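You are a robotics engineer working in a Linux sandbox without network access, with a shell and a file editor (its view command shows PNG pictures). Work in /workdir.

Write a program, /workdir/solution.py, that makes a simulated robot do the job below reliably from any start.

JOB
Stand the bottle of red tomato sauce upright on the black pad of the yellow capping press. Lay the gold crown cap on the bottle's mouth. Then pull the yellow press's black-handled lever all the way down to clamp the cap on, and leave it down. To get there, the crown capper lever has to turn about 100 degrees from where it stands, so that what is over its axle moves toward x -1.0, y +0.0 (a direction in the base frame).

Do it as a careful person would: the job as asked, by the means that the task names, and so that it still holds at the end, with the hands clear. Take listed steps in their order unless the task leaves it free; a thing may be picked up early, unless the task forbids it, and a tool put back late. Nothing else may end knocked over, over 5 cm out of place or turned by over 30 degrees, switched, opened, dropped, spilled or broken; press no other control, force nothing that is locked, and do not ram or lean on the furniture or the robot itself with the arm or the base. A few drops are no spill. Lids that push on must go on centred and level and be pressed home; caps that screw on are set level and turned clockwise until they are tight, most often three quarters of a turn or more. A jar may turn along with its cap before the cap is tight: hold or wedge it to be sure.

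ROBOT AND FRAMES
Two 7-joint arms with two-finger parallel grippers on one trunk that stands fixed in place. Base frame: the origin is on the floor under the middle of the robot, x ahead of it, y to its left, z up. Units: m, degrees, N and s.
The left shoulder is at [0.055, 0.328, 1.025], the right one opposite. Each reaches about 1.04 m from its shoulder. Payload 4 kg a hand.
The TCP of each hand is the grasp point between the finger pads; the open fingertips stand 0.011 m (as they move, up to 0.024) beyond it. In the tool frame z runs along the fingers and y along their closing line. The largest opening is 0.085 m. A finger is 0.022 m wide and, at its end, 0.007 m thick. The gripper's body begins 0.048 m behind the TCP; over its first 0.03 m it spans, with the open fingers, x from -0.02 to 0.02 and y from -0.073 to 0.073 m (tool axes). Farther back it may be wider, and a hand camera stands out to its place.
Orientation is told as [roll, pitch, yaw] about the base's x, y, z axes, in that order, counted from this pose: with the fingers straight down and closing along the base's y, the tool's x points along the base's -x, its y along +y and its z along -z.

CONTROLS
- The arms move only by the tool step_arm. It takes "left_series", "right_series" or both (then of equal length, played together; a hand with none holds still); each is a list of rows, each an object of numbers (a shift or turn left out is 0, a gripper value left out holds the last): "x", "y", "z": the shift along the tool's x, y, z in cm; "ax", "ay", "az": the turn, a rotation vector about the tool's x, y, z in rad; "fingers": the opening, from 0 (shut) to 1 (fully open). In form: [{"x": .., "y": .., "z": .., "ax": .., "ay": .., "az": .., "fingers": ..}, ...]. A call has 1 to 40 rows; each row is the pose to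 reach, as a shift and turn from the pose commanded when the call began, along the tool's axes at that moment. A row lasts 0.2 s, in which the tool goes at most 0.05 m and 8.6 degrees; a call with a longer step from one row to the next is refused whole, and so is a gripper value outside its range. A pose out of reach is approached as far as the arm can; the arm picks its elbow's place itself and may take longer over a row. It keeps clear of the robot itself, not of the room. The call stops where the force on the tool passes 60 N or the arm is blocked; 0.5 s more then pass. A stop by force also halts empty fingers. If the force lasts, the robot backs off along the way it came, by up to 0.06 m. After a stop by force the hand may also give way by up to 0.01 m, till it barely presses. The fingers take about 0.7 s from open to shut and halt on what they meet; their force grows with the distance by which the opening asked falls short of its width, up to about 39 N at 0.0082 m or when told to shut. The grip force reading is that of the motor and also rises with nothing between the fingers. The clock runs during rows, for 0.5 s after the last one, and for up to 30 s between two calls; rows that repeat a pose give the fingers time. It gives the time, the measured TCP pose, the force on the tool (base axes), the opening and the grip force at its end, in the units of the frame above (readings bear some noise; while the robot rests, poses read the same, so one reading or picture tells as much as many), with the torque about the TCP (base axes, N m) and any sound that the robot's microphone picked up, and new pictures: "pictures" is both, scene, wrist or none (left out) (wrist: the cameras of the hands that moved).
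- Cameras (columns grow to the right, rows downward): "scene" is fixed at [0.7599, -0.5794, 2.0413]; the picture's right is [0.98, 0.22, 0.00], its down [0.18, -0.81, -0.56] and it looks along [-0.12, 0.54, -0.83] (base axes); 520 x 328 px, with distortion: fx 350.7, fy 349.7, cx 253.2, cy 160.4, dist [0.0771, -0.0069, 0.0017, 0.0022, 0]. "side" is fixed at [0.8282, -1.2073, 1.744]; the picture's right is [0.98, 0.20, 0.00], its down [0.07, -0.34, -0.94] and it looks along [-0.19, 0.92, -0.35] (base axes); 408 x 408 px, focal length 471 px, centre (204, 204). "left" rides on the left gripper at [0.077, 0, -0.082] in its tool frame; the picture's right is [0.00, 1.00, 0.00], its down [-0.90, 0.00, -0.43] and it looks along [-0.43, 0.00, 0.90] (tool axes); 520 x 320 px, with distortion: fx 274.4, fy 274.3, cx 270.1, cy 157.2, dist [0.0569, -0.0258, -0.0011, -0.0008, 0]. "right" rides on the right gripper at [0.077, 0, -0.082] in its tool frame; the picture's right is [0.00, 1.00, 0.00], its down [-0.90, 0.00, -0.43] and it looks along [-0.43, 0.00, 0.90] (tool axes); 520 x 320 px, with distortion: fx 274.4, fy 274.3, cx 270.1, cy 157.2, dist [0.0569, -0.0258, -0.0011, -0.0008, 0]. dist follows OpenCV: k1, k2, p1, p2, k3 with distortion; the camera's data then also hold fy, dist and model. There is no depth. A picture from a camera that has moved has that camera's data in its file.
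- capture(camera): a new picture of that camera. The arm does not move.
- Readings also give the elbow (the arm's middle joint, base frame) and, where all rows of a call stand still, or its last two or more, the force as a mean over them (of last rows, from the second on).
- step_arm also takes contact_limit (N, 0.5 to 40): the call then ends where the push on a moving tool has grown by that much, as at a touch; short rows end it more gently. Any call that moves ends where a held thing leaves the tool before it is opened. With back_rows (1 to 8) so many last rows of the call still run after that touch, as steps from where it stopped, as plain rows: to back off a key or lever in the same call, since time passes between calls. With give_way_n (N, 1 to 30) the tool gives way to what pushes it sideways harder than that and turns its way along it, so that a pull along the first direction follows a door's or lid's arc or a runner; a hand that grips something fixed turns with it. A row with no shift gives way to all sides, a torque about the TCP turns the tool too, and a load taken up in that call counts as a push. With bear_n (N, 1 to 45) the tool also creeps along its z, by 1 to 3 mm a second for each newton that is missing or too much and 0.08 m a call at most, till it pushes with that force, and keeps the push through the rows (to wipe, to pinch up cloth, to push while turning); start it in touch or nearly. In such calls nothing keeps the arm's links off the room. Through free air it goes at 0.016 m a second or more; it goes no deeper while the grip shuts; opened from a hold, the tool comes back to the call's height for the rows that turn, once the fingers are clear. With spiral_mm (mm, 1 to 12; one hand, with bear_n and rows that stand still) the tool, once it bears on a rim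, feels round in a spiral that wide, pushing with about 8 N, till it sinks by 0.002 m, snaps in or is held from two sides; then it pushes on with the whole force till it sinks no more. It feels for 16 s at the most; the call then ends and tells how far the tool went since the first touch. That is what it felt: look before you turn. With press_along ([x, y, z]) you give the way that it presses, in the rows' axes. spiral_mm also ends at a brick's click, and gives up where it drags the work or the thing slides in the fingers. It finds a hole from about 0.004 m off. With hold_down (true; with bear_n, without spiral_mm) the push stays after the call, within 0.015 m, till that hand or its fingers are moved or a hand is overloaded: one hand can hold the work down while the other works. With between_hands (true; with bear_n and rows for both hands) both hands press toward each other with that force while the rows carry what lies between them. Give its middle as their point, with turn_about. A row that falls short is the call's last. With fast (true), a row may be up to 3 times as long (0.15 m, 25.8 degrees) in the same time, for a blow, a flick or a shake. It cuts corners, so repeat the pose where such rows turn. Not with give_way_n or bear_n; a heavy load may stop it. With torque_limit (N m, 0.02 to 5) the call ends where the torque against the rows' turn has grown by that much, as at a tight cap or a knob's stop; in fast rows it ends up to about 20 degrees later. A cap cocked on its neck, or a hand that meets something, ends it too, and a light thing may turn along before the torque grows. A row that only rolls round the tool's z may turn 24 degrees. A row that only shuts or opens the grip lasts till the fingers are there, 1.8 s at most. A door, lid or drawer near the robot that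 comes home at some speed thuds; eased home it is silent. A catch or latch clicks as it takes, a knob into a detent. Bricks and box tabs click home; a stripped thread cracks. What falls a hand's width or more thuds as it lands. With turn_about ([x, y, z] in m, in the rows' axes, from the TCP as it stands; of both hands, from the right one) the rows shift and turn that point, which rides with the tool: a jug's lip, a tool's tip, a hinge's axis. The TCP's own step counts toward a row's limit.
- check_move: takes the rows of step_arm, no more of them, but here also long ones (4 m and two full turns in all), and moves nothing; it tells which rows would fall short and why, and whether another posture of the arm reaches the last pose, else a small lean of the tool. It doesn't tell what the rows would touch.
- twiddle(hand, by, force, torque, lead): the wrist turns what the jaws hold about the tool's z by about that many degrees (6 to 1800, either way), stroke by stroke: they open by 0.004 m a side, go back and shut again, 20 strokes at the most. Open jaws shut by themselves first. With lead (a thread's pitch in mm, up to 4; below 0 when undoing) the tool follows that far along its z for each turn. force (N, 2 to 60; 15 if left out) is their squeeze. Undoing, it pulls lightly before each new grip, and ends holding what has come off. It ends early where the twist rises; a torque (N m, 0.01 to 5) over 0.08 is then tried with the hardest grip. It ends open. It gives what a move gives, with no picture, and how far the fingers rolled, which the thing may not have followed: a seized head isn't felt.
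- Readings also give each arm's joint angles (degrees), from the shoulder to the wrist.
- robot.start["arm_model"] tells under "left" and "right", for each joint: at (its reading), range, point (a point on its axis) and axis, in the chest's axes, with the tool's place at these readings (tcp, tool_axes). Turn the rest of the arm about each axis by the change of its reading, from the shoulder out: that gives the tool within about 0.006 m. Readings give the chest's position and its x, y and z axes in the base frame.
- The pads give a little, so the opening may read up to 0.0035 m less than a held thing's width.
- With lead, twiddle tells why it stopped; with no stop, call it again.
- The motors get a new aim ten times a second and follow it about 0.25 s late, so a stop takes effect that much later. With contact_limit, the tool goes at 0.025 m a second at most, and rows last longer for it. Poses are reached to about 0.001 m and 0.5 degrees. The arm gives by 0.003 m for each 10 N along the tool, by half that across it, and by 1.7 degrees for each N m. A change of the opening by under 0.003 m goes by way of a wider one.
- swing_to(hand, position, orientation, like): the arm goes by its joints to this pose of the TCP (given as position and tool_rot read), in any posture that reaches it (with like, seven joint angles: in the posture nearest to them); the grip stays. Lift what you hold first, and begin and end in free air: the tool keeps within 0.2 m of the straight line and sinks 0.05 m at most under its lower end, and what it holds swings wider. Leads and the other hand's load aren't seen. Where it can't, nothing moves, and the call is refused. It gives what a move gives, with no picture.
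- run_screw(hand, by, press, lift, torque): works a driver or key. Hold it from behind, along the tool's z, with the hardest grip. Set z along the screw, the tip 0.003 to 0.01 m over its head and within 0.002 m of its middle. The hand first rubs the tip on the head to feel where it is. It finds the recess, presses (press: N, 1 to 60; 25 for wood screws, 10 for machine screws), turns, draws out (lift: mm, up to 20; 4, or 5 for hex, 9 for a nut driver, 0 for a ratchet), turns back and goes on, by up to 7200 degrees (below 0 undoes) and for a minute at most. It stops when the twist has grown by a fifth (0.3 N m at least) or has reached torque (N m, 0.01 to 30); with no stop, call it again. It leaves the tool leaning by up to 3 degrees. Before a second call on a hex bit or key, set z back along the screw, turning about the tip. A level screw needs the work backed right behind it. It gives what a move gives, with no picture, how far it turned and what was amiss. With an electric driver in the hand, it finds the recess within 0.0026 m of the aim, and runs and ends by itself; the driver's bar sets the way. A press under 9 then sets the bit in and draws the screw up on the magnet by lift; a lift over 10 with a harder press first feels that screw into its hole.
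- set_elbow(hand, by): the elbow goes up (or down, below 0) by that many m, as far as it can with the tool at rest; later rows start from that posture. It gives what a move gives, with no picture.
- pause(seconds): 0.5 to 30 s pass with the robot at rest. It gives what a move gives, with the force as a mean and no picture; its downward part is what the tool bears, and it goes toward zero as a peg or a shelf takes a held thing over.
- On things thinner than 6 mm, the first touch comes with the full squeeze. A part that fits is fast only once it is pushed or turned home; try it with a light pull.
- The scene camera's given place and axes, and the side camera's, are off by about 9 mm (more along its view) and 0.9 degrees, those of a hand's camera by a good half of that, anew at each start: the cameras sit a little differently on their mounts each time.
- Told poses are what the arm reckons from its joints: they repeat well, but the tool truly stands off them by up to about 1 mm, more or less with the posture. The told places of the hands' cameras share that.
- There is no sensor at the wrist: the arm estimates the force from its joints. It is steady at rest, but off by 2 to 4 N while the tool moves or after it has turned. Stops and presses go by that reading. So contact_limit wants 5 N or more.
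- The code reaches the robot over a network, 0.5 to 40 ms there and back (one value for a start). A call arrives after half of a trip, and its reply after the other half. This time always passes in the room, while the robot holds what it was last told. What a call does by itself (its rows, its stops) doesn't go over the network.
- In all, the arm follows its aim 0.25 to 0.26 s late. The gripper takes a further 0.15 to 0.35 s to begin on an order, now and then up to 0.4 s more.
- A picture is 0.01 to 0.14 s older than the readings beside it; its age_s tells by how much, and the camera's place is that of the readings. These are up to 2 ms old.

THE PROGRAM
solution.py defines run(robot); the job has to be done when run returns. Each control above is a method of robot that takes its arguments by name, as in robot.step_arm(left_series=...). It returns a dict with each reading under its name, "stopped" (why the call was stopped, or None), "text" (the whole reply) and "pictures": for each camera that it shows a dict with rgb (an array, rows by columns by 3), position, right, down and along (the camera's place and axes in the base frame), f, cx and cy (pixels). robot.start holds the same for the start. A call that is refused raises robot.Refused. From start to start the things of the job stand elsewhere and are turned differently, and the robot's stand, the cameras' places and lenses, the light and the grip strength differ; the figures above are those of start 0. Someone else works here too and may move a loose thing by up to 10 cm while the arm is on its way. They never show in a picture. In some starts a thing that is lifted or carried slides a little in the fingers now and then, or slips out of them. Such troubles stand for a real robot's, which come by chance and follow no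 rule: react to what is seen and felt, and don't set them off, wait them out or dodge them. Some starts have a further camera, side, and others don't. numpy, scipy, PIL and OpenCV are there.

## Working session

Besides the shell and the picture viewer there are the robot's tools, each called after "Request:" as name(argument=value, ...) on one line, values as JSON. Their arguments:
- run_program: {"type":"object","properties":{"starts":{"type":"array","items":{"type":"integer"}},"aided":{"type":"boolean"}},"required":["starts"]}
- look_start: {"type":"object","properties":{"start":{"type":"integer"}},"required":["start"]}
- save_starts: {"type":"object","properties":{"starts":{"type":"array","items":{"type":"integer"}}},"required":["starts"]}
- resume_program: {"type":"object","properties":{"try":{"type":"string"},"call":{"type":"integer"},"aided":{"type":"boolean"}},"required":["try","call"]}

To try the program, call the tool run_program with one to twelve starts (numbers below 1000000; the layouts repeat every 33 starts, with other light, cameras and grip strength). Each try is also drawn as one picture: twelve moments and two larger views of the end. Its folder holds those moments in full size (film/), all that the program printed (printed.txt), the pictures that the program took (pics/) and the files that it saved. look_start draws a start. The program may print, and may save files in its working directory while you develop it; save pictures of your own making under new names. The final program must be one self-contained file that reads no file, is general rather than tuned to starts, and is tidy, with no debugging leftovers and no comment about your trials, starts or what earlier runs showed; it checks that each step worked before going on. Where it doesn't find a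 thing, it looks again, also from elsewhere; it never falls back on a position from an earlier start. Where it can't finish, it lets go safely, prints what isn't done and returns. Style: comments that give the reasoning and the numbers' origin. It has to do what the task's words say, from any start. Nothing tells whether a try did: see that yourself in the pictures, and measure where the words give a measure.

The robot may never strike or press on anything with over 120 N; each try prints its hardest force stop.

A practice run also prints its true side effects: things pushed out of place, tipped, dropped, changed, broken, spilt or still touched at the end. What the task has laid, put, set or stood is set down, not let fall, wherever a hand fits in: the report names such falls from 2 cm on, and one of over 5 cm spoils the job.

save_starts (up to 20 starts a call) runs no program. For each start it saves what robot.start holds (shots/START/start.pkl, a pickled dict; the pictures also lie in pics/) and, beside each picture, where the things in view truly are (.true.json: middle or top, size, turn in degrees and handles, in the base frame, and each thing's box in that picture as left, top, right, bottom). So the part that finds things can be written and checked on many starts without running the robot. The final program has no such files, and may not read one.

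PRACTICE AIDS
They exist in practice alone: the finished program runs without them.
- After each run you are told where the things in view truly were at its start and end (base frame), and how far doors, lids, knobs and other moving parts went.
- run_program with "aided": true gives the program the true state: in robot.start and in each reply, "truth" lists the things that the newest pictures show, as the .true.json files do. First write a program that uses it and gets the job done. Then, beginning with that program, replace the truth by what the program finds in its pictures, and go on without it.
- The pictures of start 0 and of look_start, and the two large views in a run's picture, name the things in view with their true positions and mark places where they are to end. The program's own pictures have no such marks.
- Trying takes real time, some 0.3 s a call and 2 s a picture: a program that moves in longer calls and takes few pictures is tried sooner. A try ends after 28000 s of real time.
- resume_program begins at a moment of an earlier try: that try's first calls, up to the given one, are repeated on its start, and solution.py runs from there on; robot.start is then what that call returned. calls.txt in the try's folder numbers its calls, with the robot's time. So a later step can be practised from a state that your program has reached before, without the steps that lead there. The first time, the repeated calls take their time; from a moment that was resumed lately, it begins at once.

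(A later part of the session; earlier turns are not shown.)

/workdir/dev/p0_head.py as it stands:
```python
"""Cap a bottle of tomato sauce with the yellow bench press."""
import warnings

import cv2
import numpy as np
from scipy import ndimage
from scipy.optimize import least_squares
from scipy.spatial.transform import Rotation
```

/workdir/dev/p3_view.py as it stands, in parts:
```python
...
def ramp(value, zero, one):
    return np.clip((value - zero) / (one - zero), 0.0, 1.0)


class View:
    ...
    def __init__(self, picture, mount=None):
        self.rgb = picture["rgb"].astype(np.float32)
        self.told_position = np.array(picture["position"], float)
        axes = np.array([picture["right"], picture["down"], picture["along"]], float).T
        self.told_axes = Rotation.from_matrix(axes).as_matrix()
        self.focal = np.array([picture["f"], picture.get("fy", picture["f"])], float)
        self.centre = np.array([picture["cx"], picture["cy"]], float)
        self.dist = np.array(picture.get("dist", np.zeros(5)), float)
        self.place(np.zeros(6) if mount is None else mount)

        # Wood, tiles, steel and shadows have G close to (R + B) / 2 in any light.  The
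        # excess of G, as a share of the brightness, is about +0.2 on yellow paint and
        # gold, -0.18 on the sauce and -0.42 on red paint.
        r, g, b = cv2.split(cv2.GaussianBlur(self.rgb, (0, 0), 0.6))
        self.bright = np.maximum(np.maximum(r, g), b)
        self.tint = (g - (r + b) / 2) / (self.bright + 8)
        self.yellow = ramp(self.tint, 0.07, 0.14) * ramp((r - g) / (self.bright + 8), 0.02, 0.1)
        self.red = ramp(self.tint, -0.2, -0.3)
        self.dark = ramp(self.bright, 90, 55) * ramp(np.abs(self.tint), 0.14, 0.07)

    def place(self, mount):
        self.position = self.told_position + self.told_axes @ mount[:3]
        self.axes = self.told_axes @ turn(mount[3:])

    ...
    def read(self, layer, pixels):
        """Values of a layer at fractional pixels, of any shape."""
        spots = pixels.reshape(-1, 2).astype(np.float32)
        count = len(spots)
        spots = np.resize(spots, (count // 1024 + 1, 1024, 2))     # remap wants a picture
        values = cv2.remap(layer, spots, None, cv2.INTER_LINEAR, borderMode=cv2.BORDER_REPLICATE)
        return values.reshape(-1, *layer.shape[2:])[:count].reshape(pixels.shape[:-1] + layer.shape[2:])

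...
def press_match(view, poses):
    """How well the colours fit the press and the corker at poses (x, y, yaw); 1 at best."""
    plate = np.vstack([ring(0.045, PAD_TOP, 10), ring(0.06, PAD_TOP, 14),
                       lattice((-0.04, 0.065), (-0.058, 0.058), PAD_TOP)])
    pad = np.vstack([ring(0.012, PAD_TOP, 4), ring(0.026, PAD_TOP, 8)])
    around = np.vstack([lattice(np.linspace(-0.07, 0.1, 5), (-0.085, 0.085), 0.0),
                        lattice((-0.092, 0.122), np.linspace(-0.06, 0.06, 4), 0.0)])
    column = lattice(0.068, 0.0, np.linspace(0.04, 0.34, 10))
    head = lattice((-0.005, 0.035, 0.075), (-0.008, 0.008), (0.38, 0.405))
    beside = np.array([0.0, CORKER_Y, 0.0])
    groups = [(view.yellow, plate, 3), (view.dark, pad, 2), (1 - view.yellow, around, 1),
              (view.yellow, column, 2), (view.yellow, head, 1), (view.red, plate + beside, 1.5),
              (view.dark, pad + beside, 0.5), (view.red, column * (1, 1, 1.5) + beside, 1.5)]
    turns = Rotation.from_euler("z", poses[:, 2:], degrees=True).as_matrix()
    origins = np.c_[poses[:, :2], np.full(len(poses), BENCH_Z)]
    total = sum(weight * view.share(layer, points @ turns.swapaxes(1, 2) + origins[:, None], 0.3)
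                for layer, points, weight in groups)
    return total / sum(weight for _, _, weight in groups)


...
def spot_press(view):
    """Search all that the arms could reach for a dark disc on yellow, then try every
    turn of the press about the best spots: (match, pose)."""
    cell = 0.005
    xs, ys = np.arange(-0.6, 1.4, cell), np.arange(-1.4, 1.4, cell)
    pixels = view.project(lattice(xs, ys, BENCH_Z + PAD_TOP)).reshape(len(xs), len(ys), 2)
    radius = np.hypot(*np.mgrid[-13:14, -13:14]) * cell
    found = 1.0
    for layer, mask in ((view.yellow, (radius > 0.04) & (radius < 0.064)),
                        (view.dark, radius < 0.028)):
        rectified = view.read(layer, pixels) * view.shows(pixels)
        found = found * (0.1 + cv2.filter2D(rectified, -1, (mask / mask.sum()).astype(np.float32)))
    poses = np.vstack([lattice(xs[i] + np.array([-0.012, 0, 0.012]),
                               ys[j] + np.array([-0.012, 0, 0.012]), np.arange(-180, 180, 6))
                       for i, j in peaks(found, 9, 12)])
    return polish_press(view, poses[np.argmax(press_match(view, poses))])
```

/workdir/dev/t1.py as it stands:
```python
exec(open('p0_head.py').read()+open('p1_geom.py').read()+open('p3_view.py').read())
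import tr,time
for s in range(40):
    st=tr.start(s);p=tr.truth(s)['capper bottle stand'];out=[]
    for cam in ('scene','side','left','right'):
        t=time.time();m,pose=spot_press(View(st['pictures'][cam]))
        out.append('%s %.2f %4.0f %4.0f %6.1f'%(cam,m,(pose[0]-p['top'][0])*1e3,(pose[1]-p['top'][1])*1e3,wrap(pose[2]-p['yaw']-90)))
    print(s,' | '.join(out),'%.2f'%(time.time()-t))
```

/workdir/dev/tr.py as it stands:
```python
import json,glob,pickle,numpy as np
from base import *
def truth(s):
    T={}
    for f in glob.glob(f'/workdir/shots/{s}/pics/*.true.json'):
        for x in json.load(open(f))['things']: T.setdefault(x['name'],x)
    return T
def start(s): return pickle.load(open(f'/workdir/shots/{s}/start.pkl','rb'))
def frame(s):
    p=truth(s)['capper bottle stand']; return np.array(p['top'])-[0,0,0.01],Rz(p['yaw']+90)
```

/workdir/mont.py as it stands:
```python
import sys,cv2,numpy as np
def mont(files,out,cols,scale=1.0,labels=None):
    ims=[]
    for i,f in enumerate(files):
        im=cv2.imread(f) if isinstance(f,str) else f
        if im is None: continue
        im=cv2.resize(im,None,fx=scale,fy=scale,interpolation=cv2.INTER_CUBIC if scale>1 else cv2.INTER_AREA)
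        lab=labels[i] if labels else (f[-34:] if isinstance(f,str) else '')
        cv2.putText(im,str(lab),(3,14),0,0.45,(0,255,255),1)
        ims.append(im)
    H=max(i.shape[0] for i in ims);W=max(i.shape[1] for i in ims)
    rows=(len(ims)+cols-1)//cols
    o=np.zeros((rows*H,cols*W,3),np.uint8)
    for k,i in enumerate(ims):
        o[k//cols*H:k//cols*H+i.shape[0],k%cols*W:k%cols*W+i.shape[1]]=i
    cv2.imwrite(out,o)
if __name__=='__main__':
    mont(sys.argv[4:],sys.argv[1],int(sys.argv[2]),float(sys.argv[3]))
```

View /workdir/v/a.png

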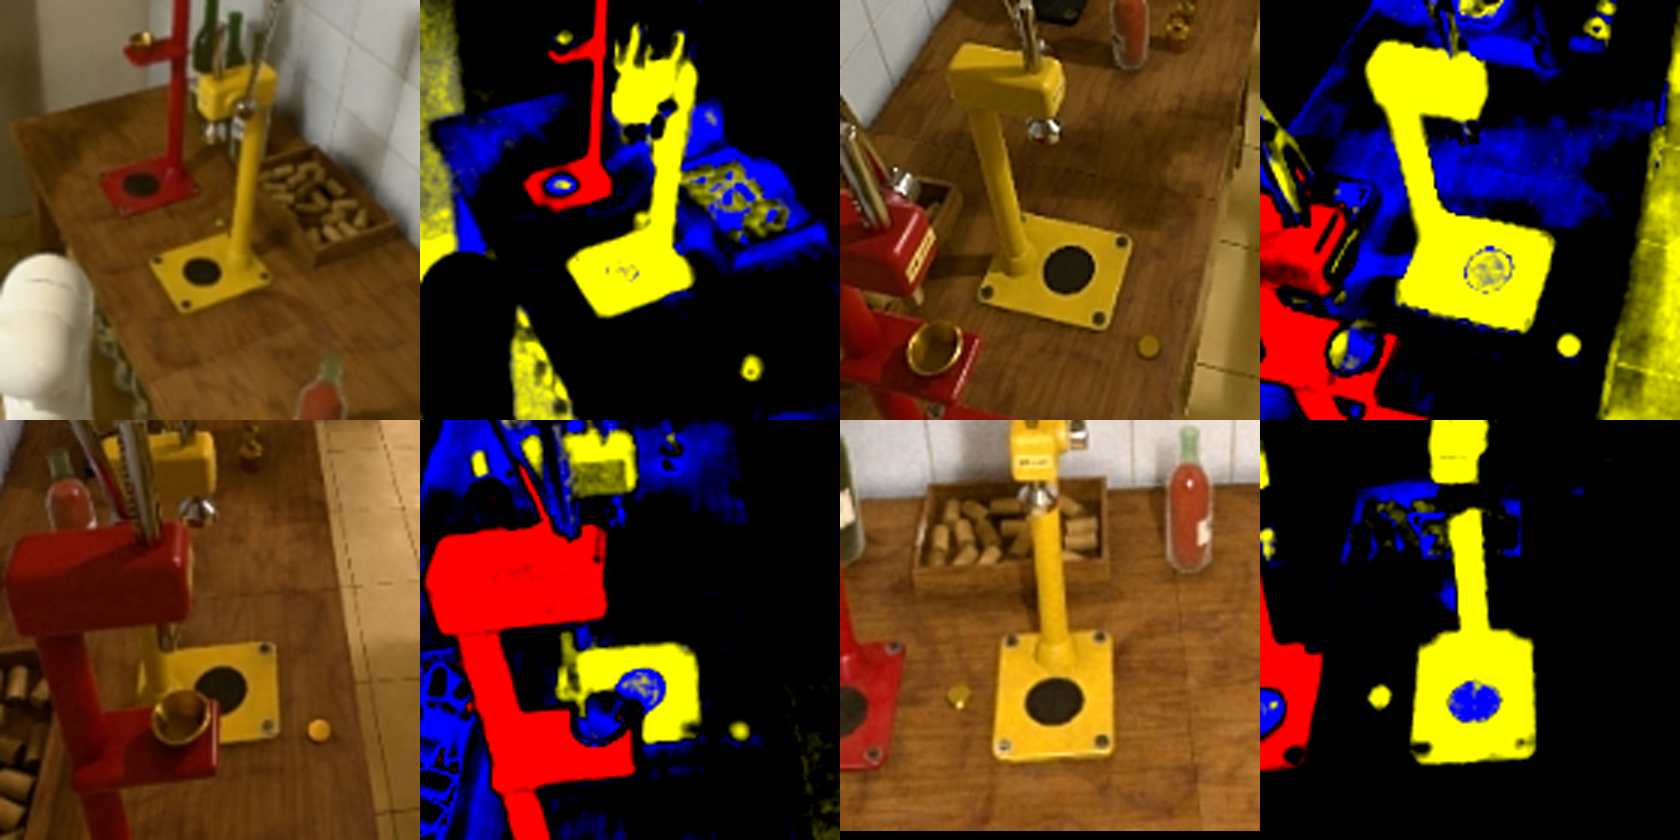

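```bash
cd /workdir/dev; python3 - <<'E'
s=open('p3_view.py').read()
old=s[s.index("        self.tint = (g - (r + b) / 2)"):s.index("    def place(self, mount)")]
new='''        tint = (g - (r + b) / 2) / (self.bright + 8)
        self.tint = tint - np.median(tint[np.abs(tint) < 0.1])       # less the colour cast
        self.yellow = ramp(self.tint, 0.05, 0.12) * ramp((r - g) / (self.bright + 8), 0.02, 0.1)
        self.red = ramp(self.tint, -0.2, -0.3)
        self.dark = ramp(self.bright, 85, 55) * (1 - self.red)       # pads read 25 to 60
        self.paint = self.yellow * (1 - self.dark)

'''
s=s.replace(old,new)
s=s.replace("groups = [(view.yellow, plate, 3)","groups = [(view.paint, plate, 3)").replace("((view.yellow, (radius","((view.paint, (radius")
open('p3_view.py','w').write(s)
E
python3 t1.py | cut -c1-130
```

```text
0 scene 0.89  -17  -17    0.3 | side 0.75    2   20    2.0 | left 0.45  -29   49  -18.7 | right 0.46  -52  -10 -111.1 0.10
1 scene 0.99   13  -19    1.0 | side 0.93   -2   -2    1.6 | left 0.42  -54   33 -163.9 | right 0.47  -65 -651 -152.4 0.10
2 scene 0.98    2   18   -0.3 | side 0.96   14   -6    1.9 | left 0.51  -11  -17  -54.0 | right 0.40   81 -1109  -53.6 0.10
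3 scene 0.85   -9   11    0.5 | side 0.97   -2   11    0.1 | left 0.56   -2   12   -0.5 | right 0.47    4   -1 -174.6 0.10
4 scene 0.94   19  -33   -0.7 | side 0.63  -10   -0   -2.8 | left 0.52   -9    4    1.9 | right 0.40  173 -645  -78.0 0.10
5 scene 0.94  -17   14   -0.2 | side 0.90  -22   11   -3.0 | left 0.48  -83   11  -15.4 | right 0.44  -21  -60  -12.0 0.10
6 scene 0.94   10  -53   -0.1 | side 0.94    4   -1   -0.2 | left 0.40  198  714  -11.1 | right 0.52  -12   -4  -59.4 0.10
7 scene 0.95  -13  -25    0.8 | side 0.72   -5   23   -2.2 | left 0.42  -93   89  -90.2 | right 0.50  -88 -639 -118.3 0.10
8 scene 0.80   11   -8   -1.5 | side 0.93   -2    5   -0.9 | left 0.63    3   10 -103.9 | right 0.40   76 -1032  -22.8 0.10
9 scene 0.99    4  -35    1.5 | side 0.99    4    3   -0.1 | left 0.40  -87  653  -33.2 | right 0.48 -125 -646 -124.0 0.10
10 scene 0.91   14  -17   -3.0 | side 0.93    5   -4    2.2 | left 0.57   14   -2   -0.2 | right 0.41   26  -98  -99.0 0.10
11 scene 0.89   -2    6    1.9 | side 0.96   15    2    0.9 | left 0.51    2    1 -127.7 | right 0.41   21 -592   37.5 0.10
12 scene 0.94  -15    3    1.1 | side 0.97  -14    2    0.0 | left 0.40  -86  609  -33.1 | right 0.48  -77 -673 -157.5 0.10
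13 scene 0.99   -6    9   -0.2 | side 0.94   32  -40    0.9 | left 0.41  -84   65 -118.0 | right 0.48  -90 -654 -128.3 0.10
14 scene 0.99   -6   -2   -0.5 | side 0.98   15   -5   -0.1 | left 0.42  -88   56  -57.3 | right 0.49 -112 -597 -117.7 0.10
15 scene 0.87   -1    2   -5.3 | side 0.84    2    8    1.0 | left 0.42 -188  597  -47.8 | right 0.51  -90 -636 -111.6 0.10
16 scene 0.96   25   42   -0.2 | side 0.95   29  -13   -0.1 | left 0.42   19 1168   -5.4 | right 0.50 -467 -254 -174.2 0.10
17 scene 0.94  -20  -11   -2.4 | side 0.97    4    3    0.7 | left 0.50  -10   -7  -92.6 | right 0.40   68 -1229  -80.2 0.10
18 scene 0.98   24  -14    0.5 | side 0.89   10    8    0.3 | left 0.57  -11    5    1.3 | right 0.50   -8   -7 -174.2 0.10
19 scene 0.87   19  -17   -2.6 | side 0.93   30   -3    1.1 | left 0.45  -54   61   -2.6 | right 0.47  -61   44  -61.9 0.10
20 scene 0.94   13   54   -1.4 | side 0.83    4   -1   -0.6 | left 0.51   -2   -9 -127.3 | right 0.40   16 -1033  -87.9 0.10
21 scene 0.98   -9    9   -0.3 | side 0.61   14   20    2.3 | left 0.43  -50   58 -129.9 | right 0.47  -51 -590 -146.8 0.10
22 scene 0.95  -14   -3    0.7 | side 0.98    8    4    1.0 | left 0.63    9    6    1.1 | right 0.42  -12 -798  -41.7 0.10
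23 scene 0.93  -26   -5   -4.4 | side 0.89   12   -7    1.4 | left 0.66    5   -2   -6.7 | right 0.41 -172 -992 -111.9 0.10
24 scene 0.97  -12   22    1.7 | side 0.88   10   -7    1.6 | left 0.41   27  772 -108.2 | right 0.43   22  -39 -122.0 0.11
25 scene 0.96   17  -26   -0.5 | side 0.90  -10  -18   -0.5 | left 0.40  -92  714  -33.1 | right 0.50 -100 -634 -121.1 0.11
26 scene 0.97   11   -0    0.1 | side 0.96   12    2    1.8 | left 0.46  -56   90 -119.8 | right 0.47  -73 -571 -102.1 0.11
27 scene 0.99    4  -13   -1.1 | side 0.89    5  -19    0.5 | left 0.40  148  640  -11.3 | right 0.43  -83  255    3.3 0.10
28 scene 0.98  -11   24    0.5 | side 0.98   18  -35    0.9 | left 0.42  -53   57   20.6 | right 0.48  -54 -637 -138.8 0.10
29 scene 0.91   16   20   -3.8 | side 0.97   26   20    0.3 | left 0.53  -18   -0   -1.1 | right 0.43  -25  -72  -97.6 0.10
30 scene 0.96  -11    2    1.0 | side 0.96   13    4    0.2 | left 0.40  -84  739   62.8 | right 0.48  -86 -691 -165.3 0.10
31 scene 0.96   35  -17   -0.3 | side 0.92    3   12    0.1 | left 0.42 -173  570  -79.8 | right 0.48 -102 -583 -113.8 0.10
32 scene 0.64  -15   -3   -6.5 | side 0.92   -5   48    1.1 | left 0.66    3   -3    0.8 | right 0.42  -69 -501  -91.5 0.10
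33 scene 0.94   -3  -18    0.5 | side 0.97   21   23    0.0 | left 0.48   -5   16    0.4 | right 0.45  -52   -7  -89.3 0.11
34 scene 0.97    6    2   -0.5 | side 0.93   -7   22    0.3 | left 0.41 -137  172  153.3 | right 0.47  -66 -591 -155.5 0.10
35 scene 0.93   -3  -22    0.7 | side 0.93   13  -13   -0.3 | left 0.55   -3   -9   -5.2 | right 0.41  178 -628  -77.1 0.10
36 scene 0.78   -4   -3    0.2 | side 0.92  -19   34    0.2 | left 0.59   -5   -1    0.9 | right 0.45  -31 -525  -91.7 0.10
37 scene 0.85   43   17    0.4 | side 0.74    1   21    0.7 | left 0.55   -9    7    2.4 | right 0.41   50 -683  -30.0 0.10
38 scene 0.82  -11  -19   -2.5 | side 0.89    9   -2    0.4 | left 0.49 -104    0  -19.1 | right 0.46  -29  -70  -99.1 0.10
39 scene 0.98    9   24   -1.1 | side 0.91   -5   -1    0.8 | left 0.42   78 1231  -17.9 | right 0.58   -9    3  -22.7 0.10
```

```bash
cd /workdir; python3 - <<'E'
import pickle,sys,cv2,numpy as np
from mont import mont
st=pickle.load(open('shots/0/start.pkl','rb'))
print(st['arm_model']['left']['range'], st.keys())
P=pickle.load(open('runs/007_start0/pics.pkl','rb'))
print([p[0] for p in P])
E
grep -n -E "^(c|stopped|lifted|over|down|at|pre)" runs/007_start0/printed.txt | cut -c1-230 | head -30; ls runs/007_start0 runs/007_start0/film; grep -n -E "^(lifted|over|down|at|pre|open)" runs/008*/printed.txt runs/006*/printed.txt| cut -c1-200
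```

```text
[[-175.0, 175.0], [-126.0, 126.0], [-175.0, 175.0], [2.0, 145.0], [-175.0, 175.0], [-117.0, 117.0], [-175.0, 175.0]] dict_keys(['stopped', 'text', 'time_s', 'left_position', 'left_tool_rot', 'left_contact_force', 'left_moment', 'left_grip_width', 'left_finger_force', 'left_joint angles', 'left_elbow', 'right_position', 'right_tool_rot', 'right_contact_force', 'right_moment', 'right_grip_width', 'right_finger_force', 'right_joint angles', 'right_elbow', 'chest position', 'chest axes', 'pictures', 'arm_model'])
['pre', 'at', 'lifted', 'lifted', 'over', 'down', 'open', 'back', 'cat', 'cv', 'cover', 'cover', 'cdown', 'cdown', 'cdown', 'cdown', 'cdown', 'cdown', 'cdown', 'cdown', 'copen', 'cback', 'lpre', 'lgrip', 'l20', 'l40', 'lopen', 'l60', 'l80', 'lopen', 'l85', 'l90', 'l92.5', 'l95', 'l97.5', 'l100', 'l102.5', 'l105', 'lopen', 'lback']
4:pre [ 0.6794 -0.248   0.9901] 0.0851 0.0 [0.4, -0.2, 2.9] [([0.773, -0.282, 0.97], 0)]
5:at [ 0.7732 -0.2817  0.9602] 0.0851 0.1 [0.4, 0.6, 0.8] [([0.773, -0.282, 0.97], 0)]
6:lifted [ 0.7735 -0.2824  0.9895] 0.0614 38.2 [0.3, -0.1, -5.2] [([0.774, -0.282, 1.0], 0)]
7:lifted [ 0.7737 -0.2824  0.99  ] 0.0614 37.7 [0.2, -0.3, -5.3] [([0.774, -0.282, 1.0], 0)]
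8:over [ 0.7863 -0.0906  0.9894] 0.0614 37.7 [1.4, -0.5, -3.6] [([0.786, -0.09, 0.999], 0)]
9:stopped right stopped in row 11 (right hand): the force on the tool changed by as much as was asked; the commanded pose now lies on the row's line, as far along as the tool got [-0.0001 -0.0001  0.0101] [ 1.3  1.7 -3.7] [-122.8 
10:down [ 0.7859 -0.0901  0.9701] 0.0614 38.2 [0.7, 1.4, -4.6] [([0.786, -0.09, 0.98], 0)]
20:cat [0.6848 0.229  0.8848] 0.0499 0.0 [0.2, 0.3, 0.7] [([0.786, -0.09, 0.98], 0), ([0.693, 0.232, 0.863], 0)]
21:stopped right stopped in row 12 (right hand): the held thing left the tool; the commanded pose is now the measured one [-0.0035  0.0839 -0.0499] [ 3.6 -1.  -1.6] [-11.2  52.8 -84.4  81.7 -90.5 -62.8 -58. ]
22:cv [ 0.6991 -0.0365  1.0744] 0.0 31.4 [2.2, -1.2, -1.9] [([0.786, -0.09, 0.98], 0), ([0.672, 0.064, 0.863], 180)]
23:cover [ 0.7771 -0.0905  1.1231] 0.0 31.1 [3.4, 0.1, -2.0] [([0.786, -0.09, 0.98], 0), ([0.672, 0.064, 0.863], 180)]
24:cover [ 0.8914 -0.243   1.1225] 0.0 31.4 [0.8, -0.7, -2.9] [([0.786, -0.09, 0.98], 0), ([0.672, 0.064, 0.863], 180)]
25:cdown [ 0.8916 -0.2442  1.1132] 0.0 31.5 [1.1, 0.2, -2.2] [([0.786, -0.09, 0.98], 0), ([0.672, 0.064, 0.863], 180)]
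26:cdown [ 0.8915 -0.2439  1.1116] 0.0 31.1 [1.5, 1.0, -2.6] [([0.786, -0.09, 0.98], 0), ([0.672, 0.064, 0.863], 180)]
27:cdown [ 0.8917 -0.2442  1.1105] 0.0 30.8 [1.0, 0.9, -2.7] [([0.786, -0.09, 0.98], 0), ([0.672, 0.064, 0.863], 180)]
28:cdown [ 0.8913 -0.2436  1.1081] 0.0 30.6 [0.4, 0.8, -2.0] [([0.786, -0.09, 0.98], 0), ([0.672, 0.064, 0.863], 180)]
29:cdown [ 0.8914 -0.2437  1.1073] 0.0 30.9 [0.7, 1.1, -2.0] [([0.786, -0.09, 0.98], 0), ([0.672, 0.064, 0.863], 180)]
30:cdown [ 0.8913 -0.244   1.1052] 0.0 31.5 [0.6, 1.0, -2.8] [([0.786, -0.09, 0.98], 0), ([0.672, 0.064, 0.863], 180)]
31:cdown [ 0.8913 -0.2438  1.1044] 0.0 31.3 [0.8, 0.8, -2.9] [([0.786, -0.09, 0.98], 0), ([0.672, 0.064, 0.863], 180)]
32:cdown [ 0.8916 -0.2446  1.1021] 0.0 31.1 [0.4, 1.2, -1.7] [([0.786, -0.09, 0.98], 0), ([0.672, 0.064, 0.863], 180)]
33:copen [ 0.8915 -0.2444  1.1022] 0.0499 0.1 [0.7, 1.0, -1.6] [([0.786, -0.09, 0.98], 0), ([0.672, 0.064, 0.863], 180)]
34:cback [ 0.7021 -0.1185  1.1227] 0.0499 0.1 [2.9, -2.1, -0.6] [([0.786, -0.09, 0.98], 0), ([0.672, 0.064, 0.863], 180)]
runs/007_start0:
calls.txt
film
film.png
pics
pics.pkl
printed.txt
solution.py

runs/007_start0/film:
00_0s.png
01_13s.png
02_37s.png
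03_52s.png
04_64s.png
05_83s.png
06_93s.png
07_113s.png
08_126s.png
09_143s.png
10_169s.png
11_180s.png
runs/008_start18/printed.txt:6:pre [ 0.5561 -0.1878  0.9896] 0.0851 0.0 [0.8, 1.4, 1.2] [([0.65, -0.222, 0.97], 0)]
runs/008_start18/printed.txt:7:at [ 0.6504 -0.2224  0.96  ] 0.0851 0.0 [0.2, -0.4, -0.3] [([0.65, -0.222, 0.97], 0)]
runs/008_start18/printed.txt:8:lifted [ 0.651  -0.2209  0.9937] 0.0614 28.7 [1.1, 1.9, 2.5] [([0.65, -0.221, 0.97], 0)]
runs/008_start18/printed.txt:9:lifted [ 0.6502 -0.2223  1.0215] 0.0614 29.0 [0.3, -0.8, -5.8] [([0.649, -0.222, 0.997], 0)]
runs/008_start18/printed.txt:10:over [ 0.7362 -0.0403  1.02  ] 0.0614 28.6 [-1.0, -0.1, -3.9] [([0.735, -0.04, 0.997], 0)]
runs/008_start18/printed.txt:12:down [ 0.7365 -0.0403  1.0035] 0.0614 27.9 [1.1, 1.7, -3.2] [([0.735, -0.04, 0.98], 0)]
runs/008_start18/printed.txt:13:open [ 0.7359 -0.0405  1.0039] 0.0848 0.0 [-0.7, 1.5, -0.5] [([0.735, -0.04, 0.98], 0)]
runs/008_start20/printed.txt:4:pre [0.5664 0.2786 0.9897] 0.0853 0.1 [-0.2, -0.5, 1.9] [([0.661, 0.313, 0.97], 0)]
runs/008_start20/printed.txt:5:at [0.6607 0.3132 0.9595] 0.0853 0.1 [-0.8, 0.0, 0.4] [([0.661, 0.313, 0.97], 0)]
runs/008_start20/printed.txt:6:lifted [0.661  0.3128 0.9896] 0.0608 32.7 [0.3, -0.2, -4.2] [([0.662, 0.313, 1.0], 0)]
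runs/008_start20/printed.txt:7:lifted [0.661  0.3129 0.9895] 0.0608 33.2 [1.1, -0.5, -4.6] [([0.662, 0.313, 1.0], 0)]
runs/008_start20/printed.txt:8:over [0.6857 0.5604 0.9901] 0.0608 32.4 [0.1, -0.1, -4.5] [([0.686, 0.561, 1.0], 0)]
runs/008_start20/printed.txt:10:down [0.6861 0.5602 0.97  ] 0.0608 32.5 [0.6, 0.1, -4.4] [([0.687, 0.561, 0.98], 0)]
runs/008_start20/printed.txt:11:open [0.6861 0.5603 0.9701] 0.0848 0.1 [1.3, 0.8, -0.3] [([0.687, 0.561, 0.98], 0)]
runs/006_start0/printed.txt:3:pre [ 0.6793 -0.2481  1.0854] 0.0851 0.0 [0.9, 0.1, 1.0] [([0.773, -0.282, 0.97], 0)]
runs/006_start0/printed.txt:4:at [ 0.7731 -0.2821  1.0552] 0.0851 0.1 [0.5, 1.5, 1.6] [([0.773, -0.282, 0.97], 0)]
runs/006_start0/printed.txt:6:lifted [ 0.7735 -0.2813  1.0575] 0.0259 38.1 [-0.1, 0.3, -5.5] [([0.773, -0.282, 0.974], 0)]
runs/006_start0/printed.txt:7:lifted [ 0.7729 -0.2811  1.0641] 0.0259 38.7 [-0.4, 0.4, -5.2] [([0.773, -0.281, 0.98], 0)]
runs/006_start0/printed.txt:8:lifted [ 0.773  -0.2818  1.0701] 0.0259 39.0 [-1.0, -0.6, -5.6] [([0.773, -0.282, 0.984], 0)]
runs/006_start0/printed.txt:9:down [ 0.7727 -0.2818  1.0561] 0.0259 38.7 [-0.4, 0.5, -4.3] [([0.773, -0.282, 0.971], 0)]
runs/006_start0/printed.txt:13:pre [ 0.6789 -0.248   0.9998] 0.0851 0.0 [2.2, 0.4, 1.8] [([0.773, -0.282, 0.97], 0)]
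runs/006_start0/printed.txt:14:at [ 0.7736 -0.2821  0.9694] 0.0851 0.0 [-0.4, 1.8, 2.5] [([0.773, -0.282, 0.97], 0)]
runs/006_start0/printed.txt:16:lifted [ 0.7739 -0.2818  0.973 ] 0.0614 38.5 [0.1, 1.7, -3.9] [([0.773, -0.282, 0.974], 0)]
runs/006_start0/printed.txt:17:lifted [ 0.7734 -0.2824  0.9799] 0.0614 39.0 [0.1, 1.6, -3.3] [([0.773, -0.282, 0.98], 0)]
runs/006_start0/printed.txt:18:lifted [ 0.7732 -0.2827  0.9851] 0.0614 38.4 [2.0, 1.6, -3.2] [([0.773, -0.283, 0.985], 0)]
runs/006_start0/printed.txt:19:down [ 0.7737 -0.2819  0.9699] 0.0614 38.5 [2.5, 0.5, -2.4] [([0.773, -0.282, 0.97], 0)]
runs/006_start0/printed.txt:22:pre [ 0.6735 -0.2819  1.0853] 0.0848 0.0 [0.2, 0.7, 1.7] [([0.773, -0.282, 0.97], 0)]
runs/006_start0/printed.txt:23:at [ 0.773  -0.2821  1.0546] 0.0848 0.0 [1.1, -0.9, 0.9] [([0.773, -0.282, 0.97], 0)]
runs/006_start0/printed.txt:25:lifted [ 0.7734 -0.2819  1.0571] 0.0262 38.5 [0.5, -0.2, -4.8] [([0.773, -0.282, 0.974], 0)]
runs/006_start0/printed.txt:26:lifted [ 0.7734 -0.2823  1.0646] 0.0262 38.6 [0.2, -1.1, -4.4] [([0.773, -0.282, 0.98], 0)]
runs/006_start0/printed.txt:27:lifted [ 0.7735 -0.2812  1.07  ] 0.0262 38.8 [0.7, 0.1, -3.7] [([0.773, -0.281, 0.985], 0)]
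runs/006_start0/printed.txt:28:down [ 0.7732 -0.2816  1.0547] 0.0262 39.4 [-0.2, 1.3, -3.5] [([0.773, -0.281, 0.97], 0)]
runs/006_start18/printed.txt:4:pre [ 0.5733 -0.2862  1.0848] 0.0851 0.1 [-2.2, -1.7, -1.7] [([0.65, -0.222, 0.97], 0)]
runs/006_start18/printed.txt:5:at [ 0.6502 -0.2215  1.0547] 0.0851 0.0 [-4.0, -0.8, -0.6] [([0.65, -0.222, 0.97], 0)]
runs/006_start18/printed.txt:7:lifted [ 0.6503 -0.2217  1.0581] 0.0262 28.8 [-3.3, -1.0, -6.8] [([0.65, -0.222, 0.974], 0)]
runs/006_start18/printed.txt:8:lifted [ 0.6491 -0.2221  1.0645] 0.0262 29.1 [-3.4, -0.9, -7.7] [([0.649, -0.222, 0.98], 0)]
runs/006_start18/printed.txt:9:lifted [ 0.6503 -0.2224  1.0695] 0.0262 28.4 [-3.3, -0.6, -7.4] [([0.65, -0.222, 0.985], 0)]
runs/006_start18/printed.txt:10:down [ 0.6497 -0.2216  1.055 ] 0.0262 28.4 [-2.4, -2.5, -4.4] [([0.649, -0.222, 0.97], 0)]
runs/006_start18/printed.txt:14:pre [ 0.5727 -0.2864  1.0002] 0.0851 0.0 [-2.4, -1.8, -1.3] [([0.649, -0.222, 0.97], 0)]
runs/006_start18/printed.txt:15:at [ 0.6489 -0.2226  0.9701] 0.0851 0.1 [-3.6, -1.5, -0.1] [([0.649, -0.222, 0.97], 0)]
runs/006_start18/printed.txt:17:lifted [ 0.6496 -0.2224  0.9736] 0.0614 28.5 [-4.0, -2.5, -7.0] [([0.65, -0.221, 0.974], 0)]
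runs/006_start18/printed.txt:18:lifted [ 0.6491 -0.222   0.9797] 0.0614 29.1 [-3.8, -2.8, -6.3] [([0.65, -0.221, 0.979], 0)]
runs/006_start18/printed.txt:19:lifted [ 0.6486 -0.2215  0.985 ] 0.0614 29.0 [-3.5, -2.6, -5.6] [([0.649, -0.221, 0.985], 0)]
runs/006_start18/printed.txt:20:down [ 0.6495 -0.2218  0.9702] 0.0614 28.8 [-4.1, -2.8, -5.9] [([0.65, -0.221, 0.97], 0)]
runs/006_start18/printed.txt:23:pre [ 0.5734 -0.2853  1.0851] 0.0848 0.1 [-2.7, -2.5, -1.3] [([0.65, -0.221, 0.97], 0)]
runs/006_start18/printed.txt:24:at [ 0.65   -0.2205  1.0552] 0.0848 0.0 [-4.6, -1.7, 0.3] [([0.65, -0.221, 0.97], 0)]
runs/006_start18/printed.txt:26:lifted [ 0.6495 -0.2209  1.0573] 0.0262 28.7 [-3.1, -0.2, 2.3] [([0.65, -0.221, 0.97], 0)]
runs/006_start18/printed.txt:27:lifted [ 0.6497 -0.2212  1.062 ] 0.0262 28.8 [-4.3, -1.4, -5.4] [([0.65, -0.221, 0.973], 0)]
runs/006_start18/printed.txt:28:lifted [ 0.6499 -0.2217  1.0698] 0.0262 28.2 [-3.7, -1.9, -6.8] [([0.65, -0.221, 0.979], 0)]
runs/006_start18/printed.txt:29:down [ 0.6498 -0.2208  1.0609] 0.0262 28.0 [-3.1, -2.4, -6.2] [([0.65, -0.221, 0.971], 0)]
runs/006_start5/printed.txt:3:pre [ 0.6668 -0.2228  1.0854] 0.0853 0.1 [1.8, -1.0, 2.1] [([0.761, -0.257, 0.97], 0)]
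runs/006_start5/printed.txt:4:at [ 0.7614 -0.257   1.0545] 0.0853 0.1 [0.9, -1.6, 0.4] [([0.761, -0.257, 0.97], 0)]
runs/006_start5/printed.txt:6:lifted [ 0.7609 -0.257   1.0571] 0.0263 28.5 [1.2, -1.6, -7.2] [([0.762, -0.258, 0.974], 0)]
runs/006_start5/printed.txt:7:lifted [ 0.7612 -0.2576  1.0648] 0.0263 28.1 [0.9, -0.6, -5.8] [([0.761, -0.258, 0.98], 0)]
runs/006_start5/printed.txt:8:lifted [ 0.7609 -0.2571  1.0699] 0.0263 27.9 [1.6, -0.1, -5.8] [([0.761, -0.258, 0.985], 0)]
runs/006_start5/printed.txt:9:down [ 0.7611 -0.257   1.0547] 0.0263 27.4 [-0.6, -1.8, -3.7] [([0.761, -0.258, 0.97], 0)]
runs/006_start5/printed.txt:12:pre [ 0.667  -0.2226  1.0001] 0.0853 0.1 [2.7, -1.0, 0.7] [([0.761, -0.257, 0.97], 0)]
runs/006_start5/printed.txt:13:at [ 0.7617 -0.2572  0.9697] 0.0853 0.0 [0.3, -1.7, 1.4] [([0.761, -0.257, 0.97], 0)]
runs/006_start5/printed.txt:15:lifted [ 0.7613 -0.2576  0.9721] 0.0605 27.5 [1.9, -2.2, -6.5] [([0.761, -0.258, 0.973], 0)]
runs/006_start5/printed.txt:16:lifted [ 0.7609 -0.2569  0.9799] 0.0605 27.8 [2.5, -0.6, -6.2] [([0.761, -0.258, 0.979], 0)]
runs/006_start5/printed.txt:17:lifted [ 0.7607 -0.2566  0.9849] 0.0605 27.7 [2.2, -2.6, -6.7] [([0.761, -0.258, 0.984], 0)]
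runs/006_start5/printed.txt:18:down [ 0.7611 -0.257   0.9704] 0.0605 27.6 [0.9, -3.5, -4.8] [([0.761, -0.258, 0.97], 0)]
runs/006_start5/printed.txt:22:pre [ 0.6611 -0.2579  1.0848] 0.0853 0.0 [2.0, -1.1, 1.0] [([0.761, -0.258, 0.97], 0)]
runs/006_start5/printed.txt:23:at [ 0.7611 -0.2583  1.0548] 0.0853 0.0 [0.2, -2.6, 0.9] [([0.761, -0.258, 0.97], 0)]
runs/006_start5/printed.txt:25:lifted [ 0.7607 -0.2575  1.0572] 0.0259 27.7 [1.2, -3.1, -6.8] [([0.761, -0.258, 0.974], 0)]
runs/006_start5/printed.txt:26:lifted [ 0.7608 -0.2588  1.0651] 0.0259 27.6 [2.4, -2.8, -5.0] [([0.761, -0.259, 0.98], 0)]
runs/006_start5/printed.txt:27:lifted [ 0.7615 -0.2581  1.0696] 0.0259 27.3 [3.0, -2.8, -5.6] [([0.761, -0.259, 0.984], 0)]
runs/006_start5/printed.txt:28:down [ 0.7612 -0.2585  1.0553] 0.0259 27.8 [0.5, -3.2, -5.5] [([0.761, -0.259, 0.971], 0)]
```

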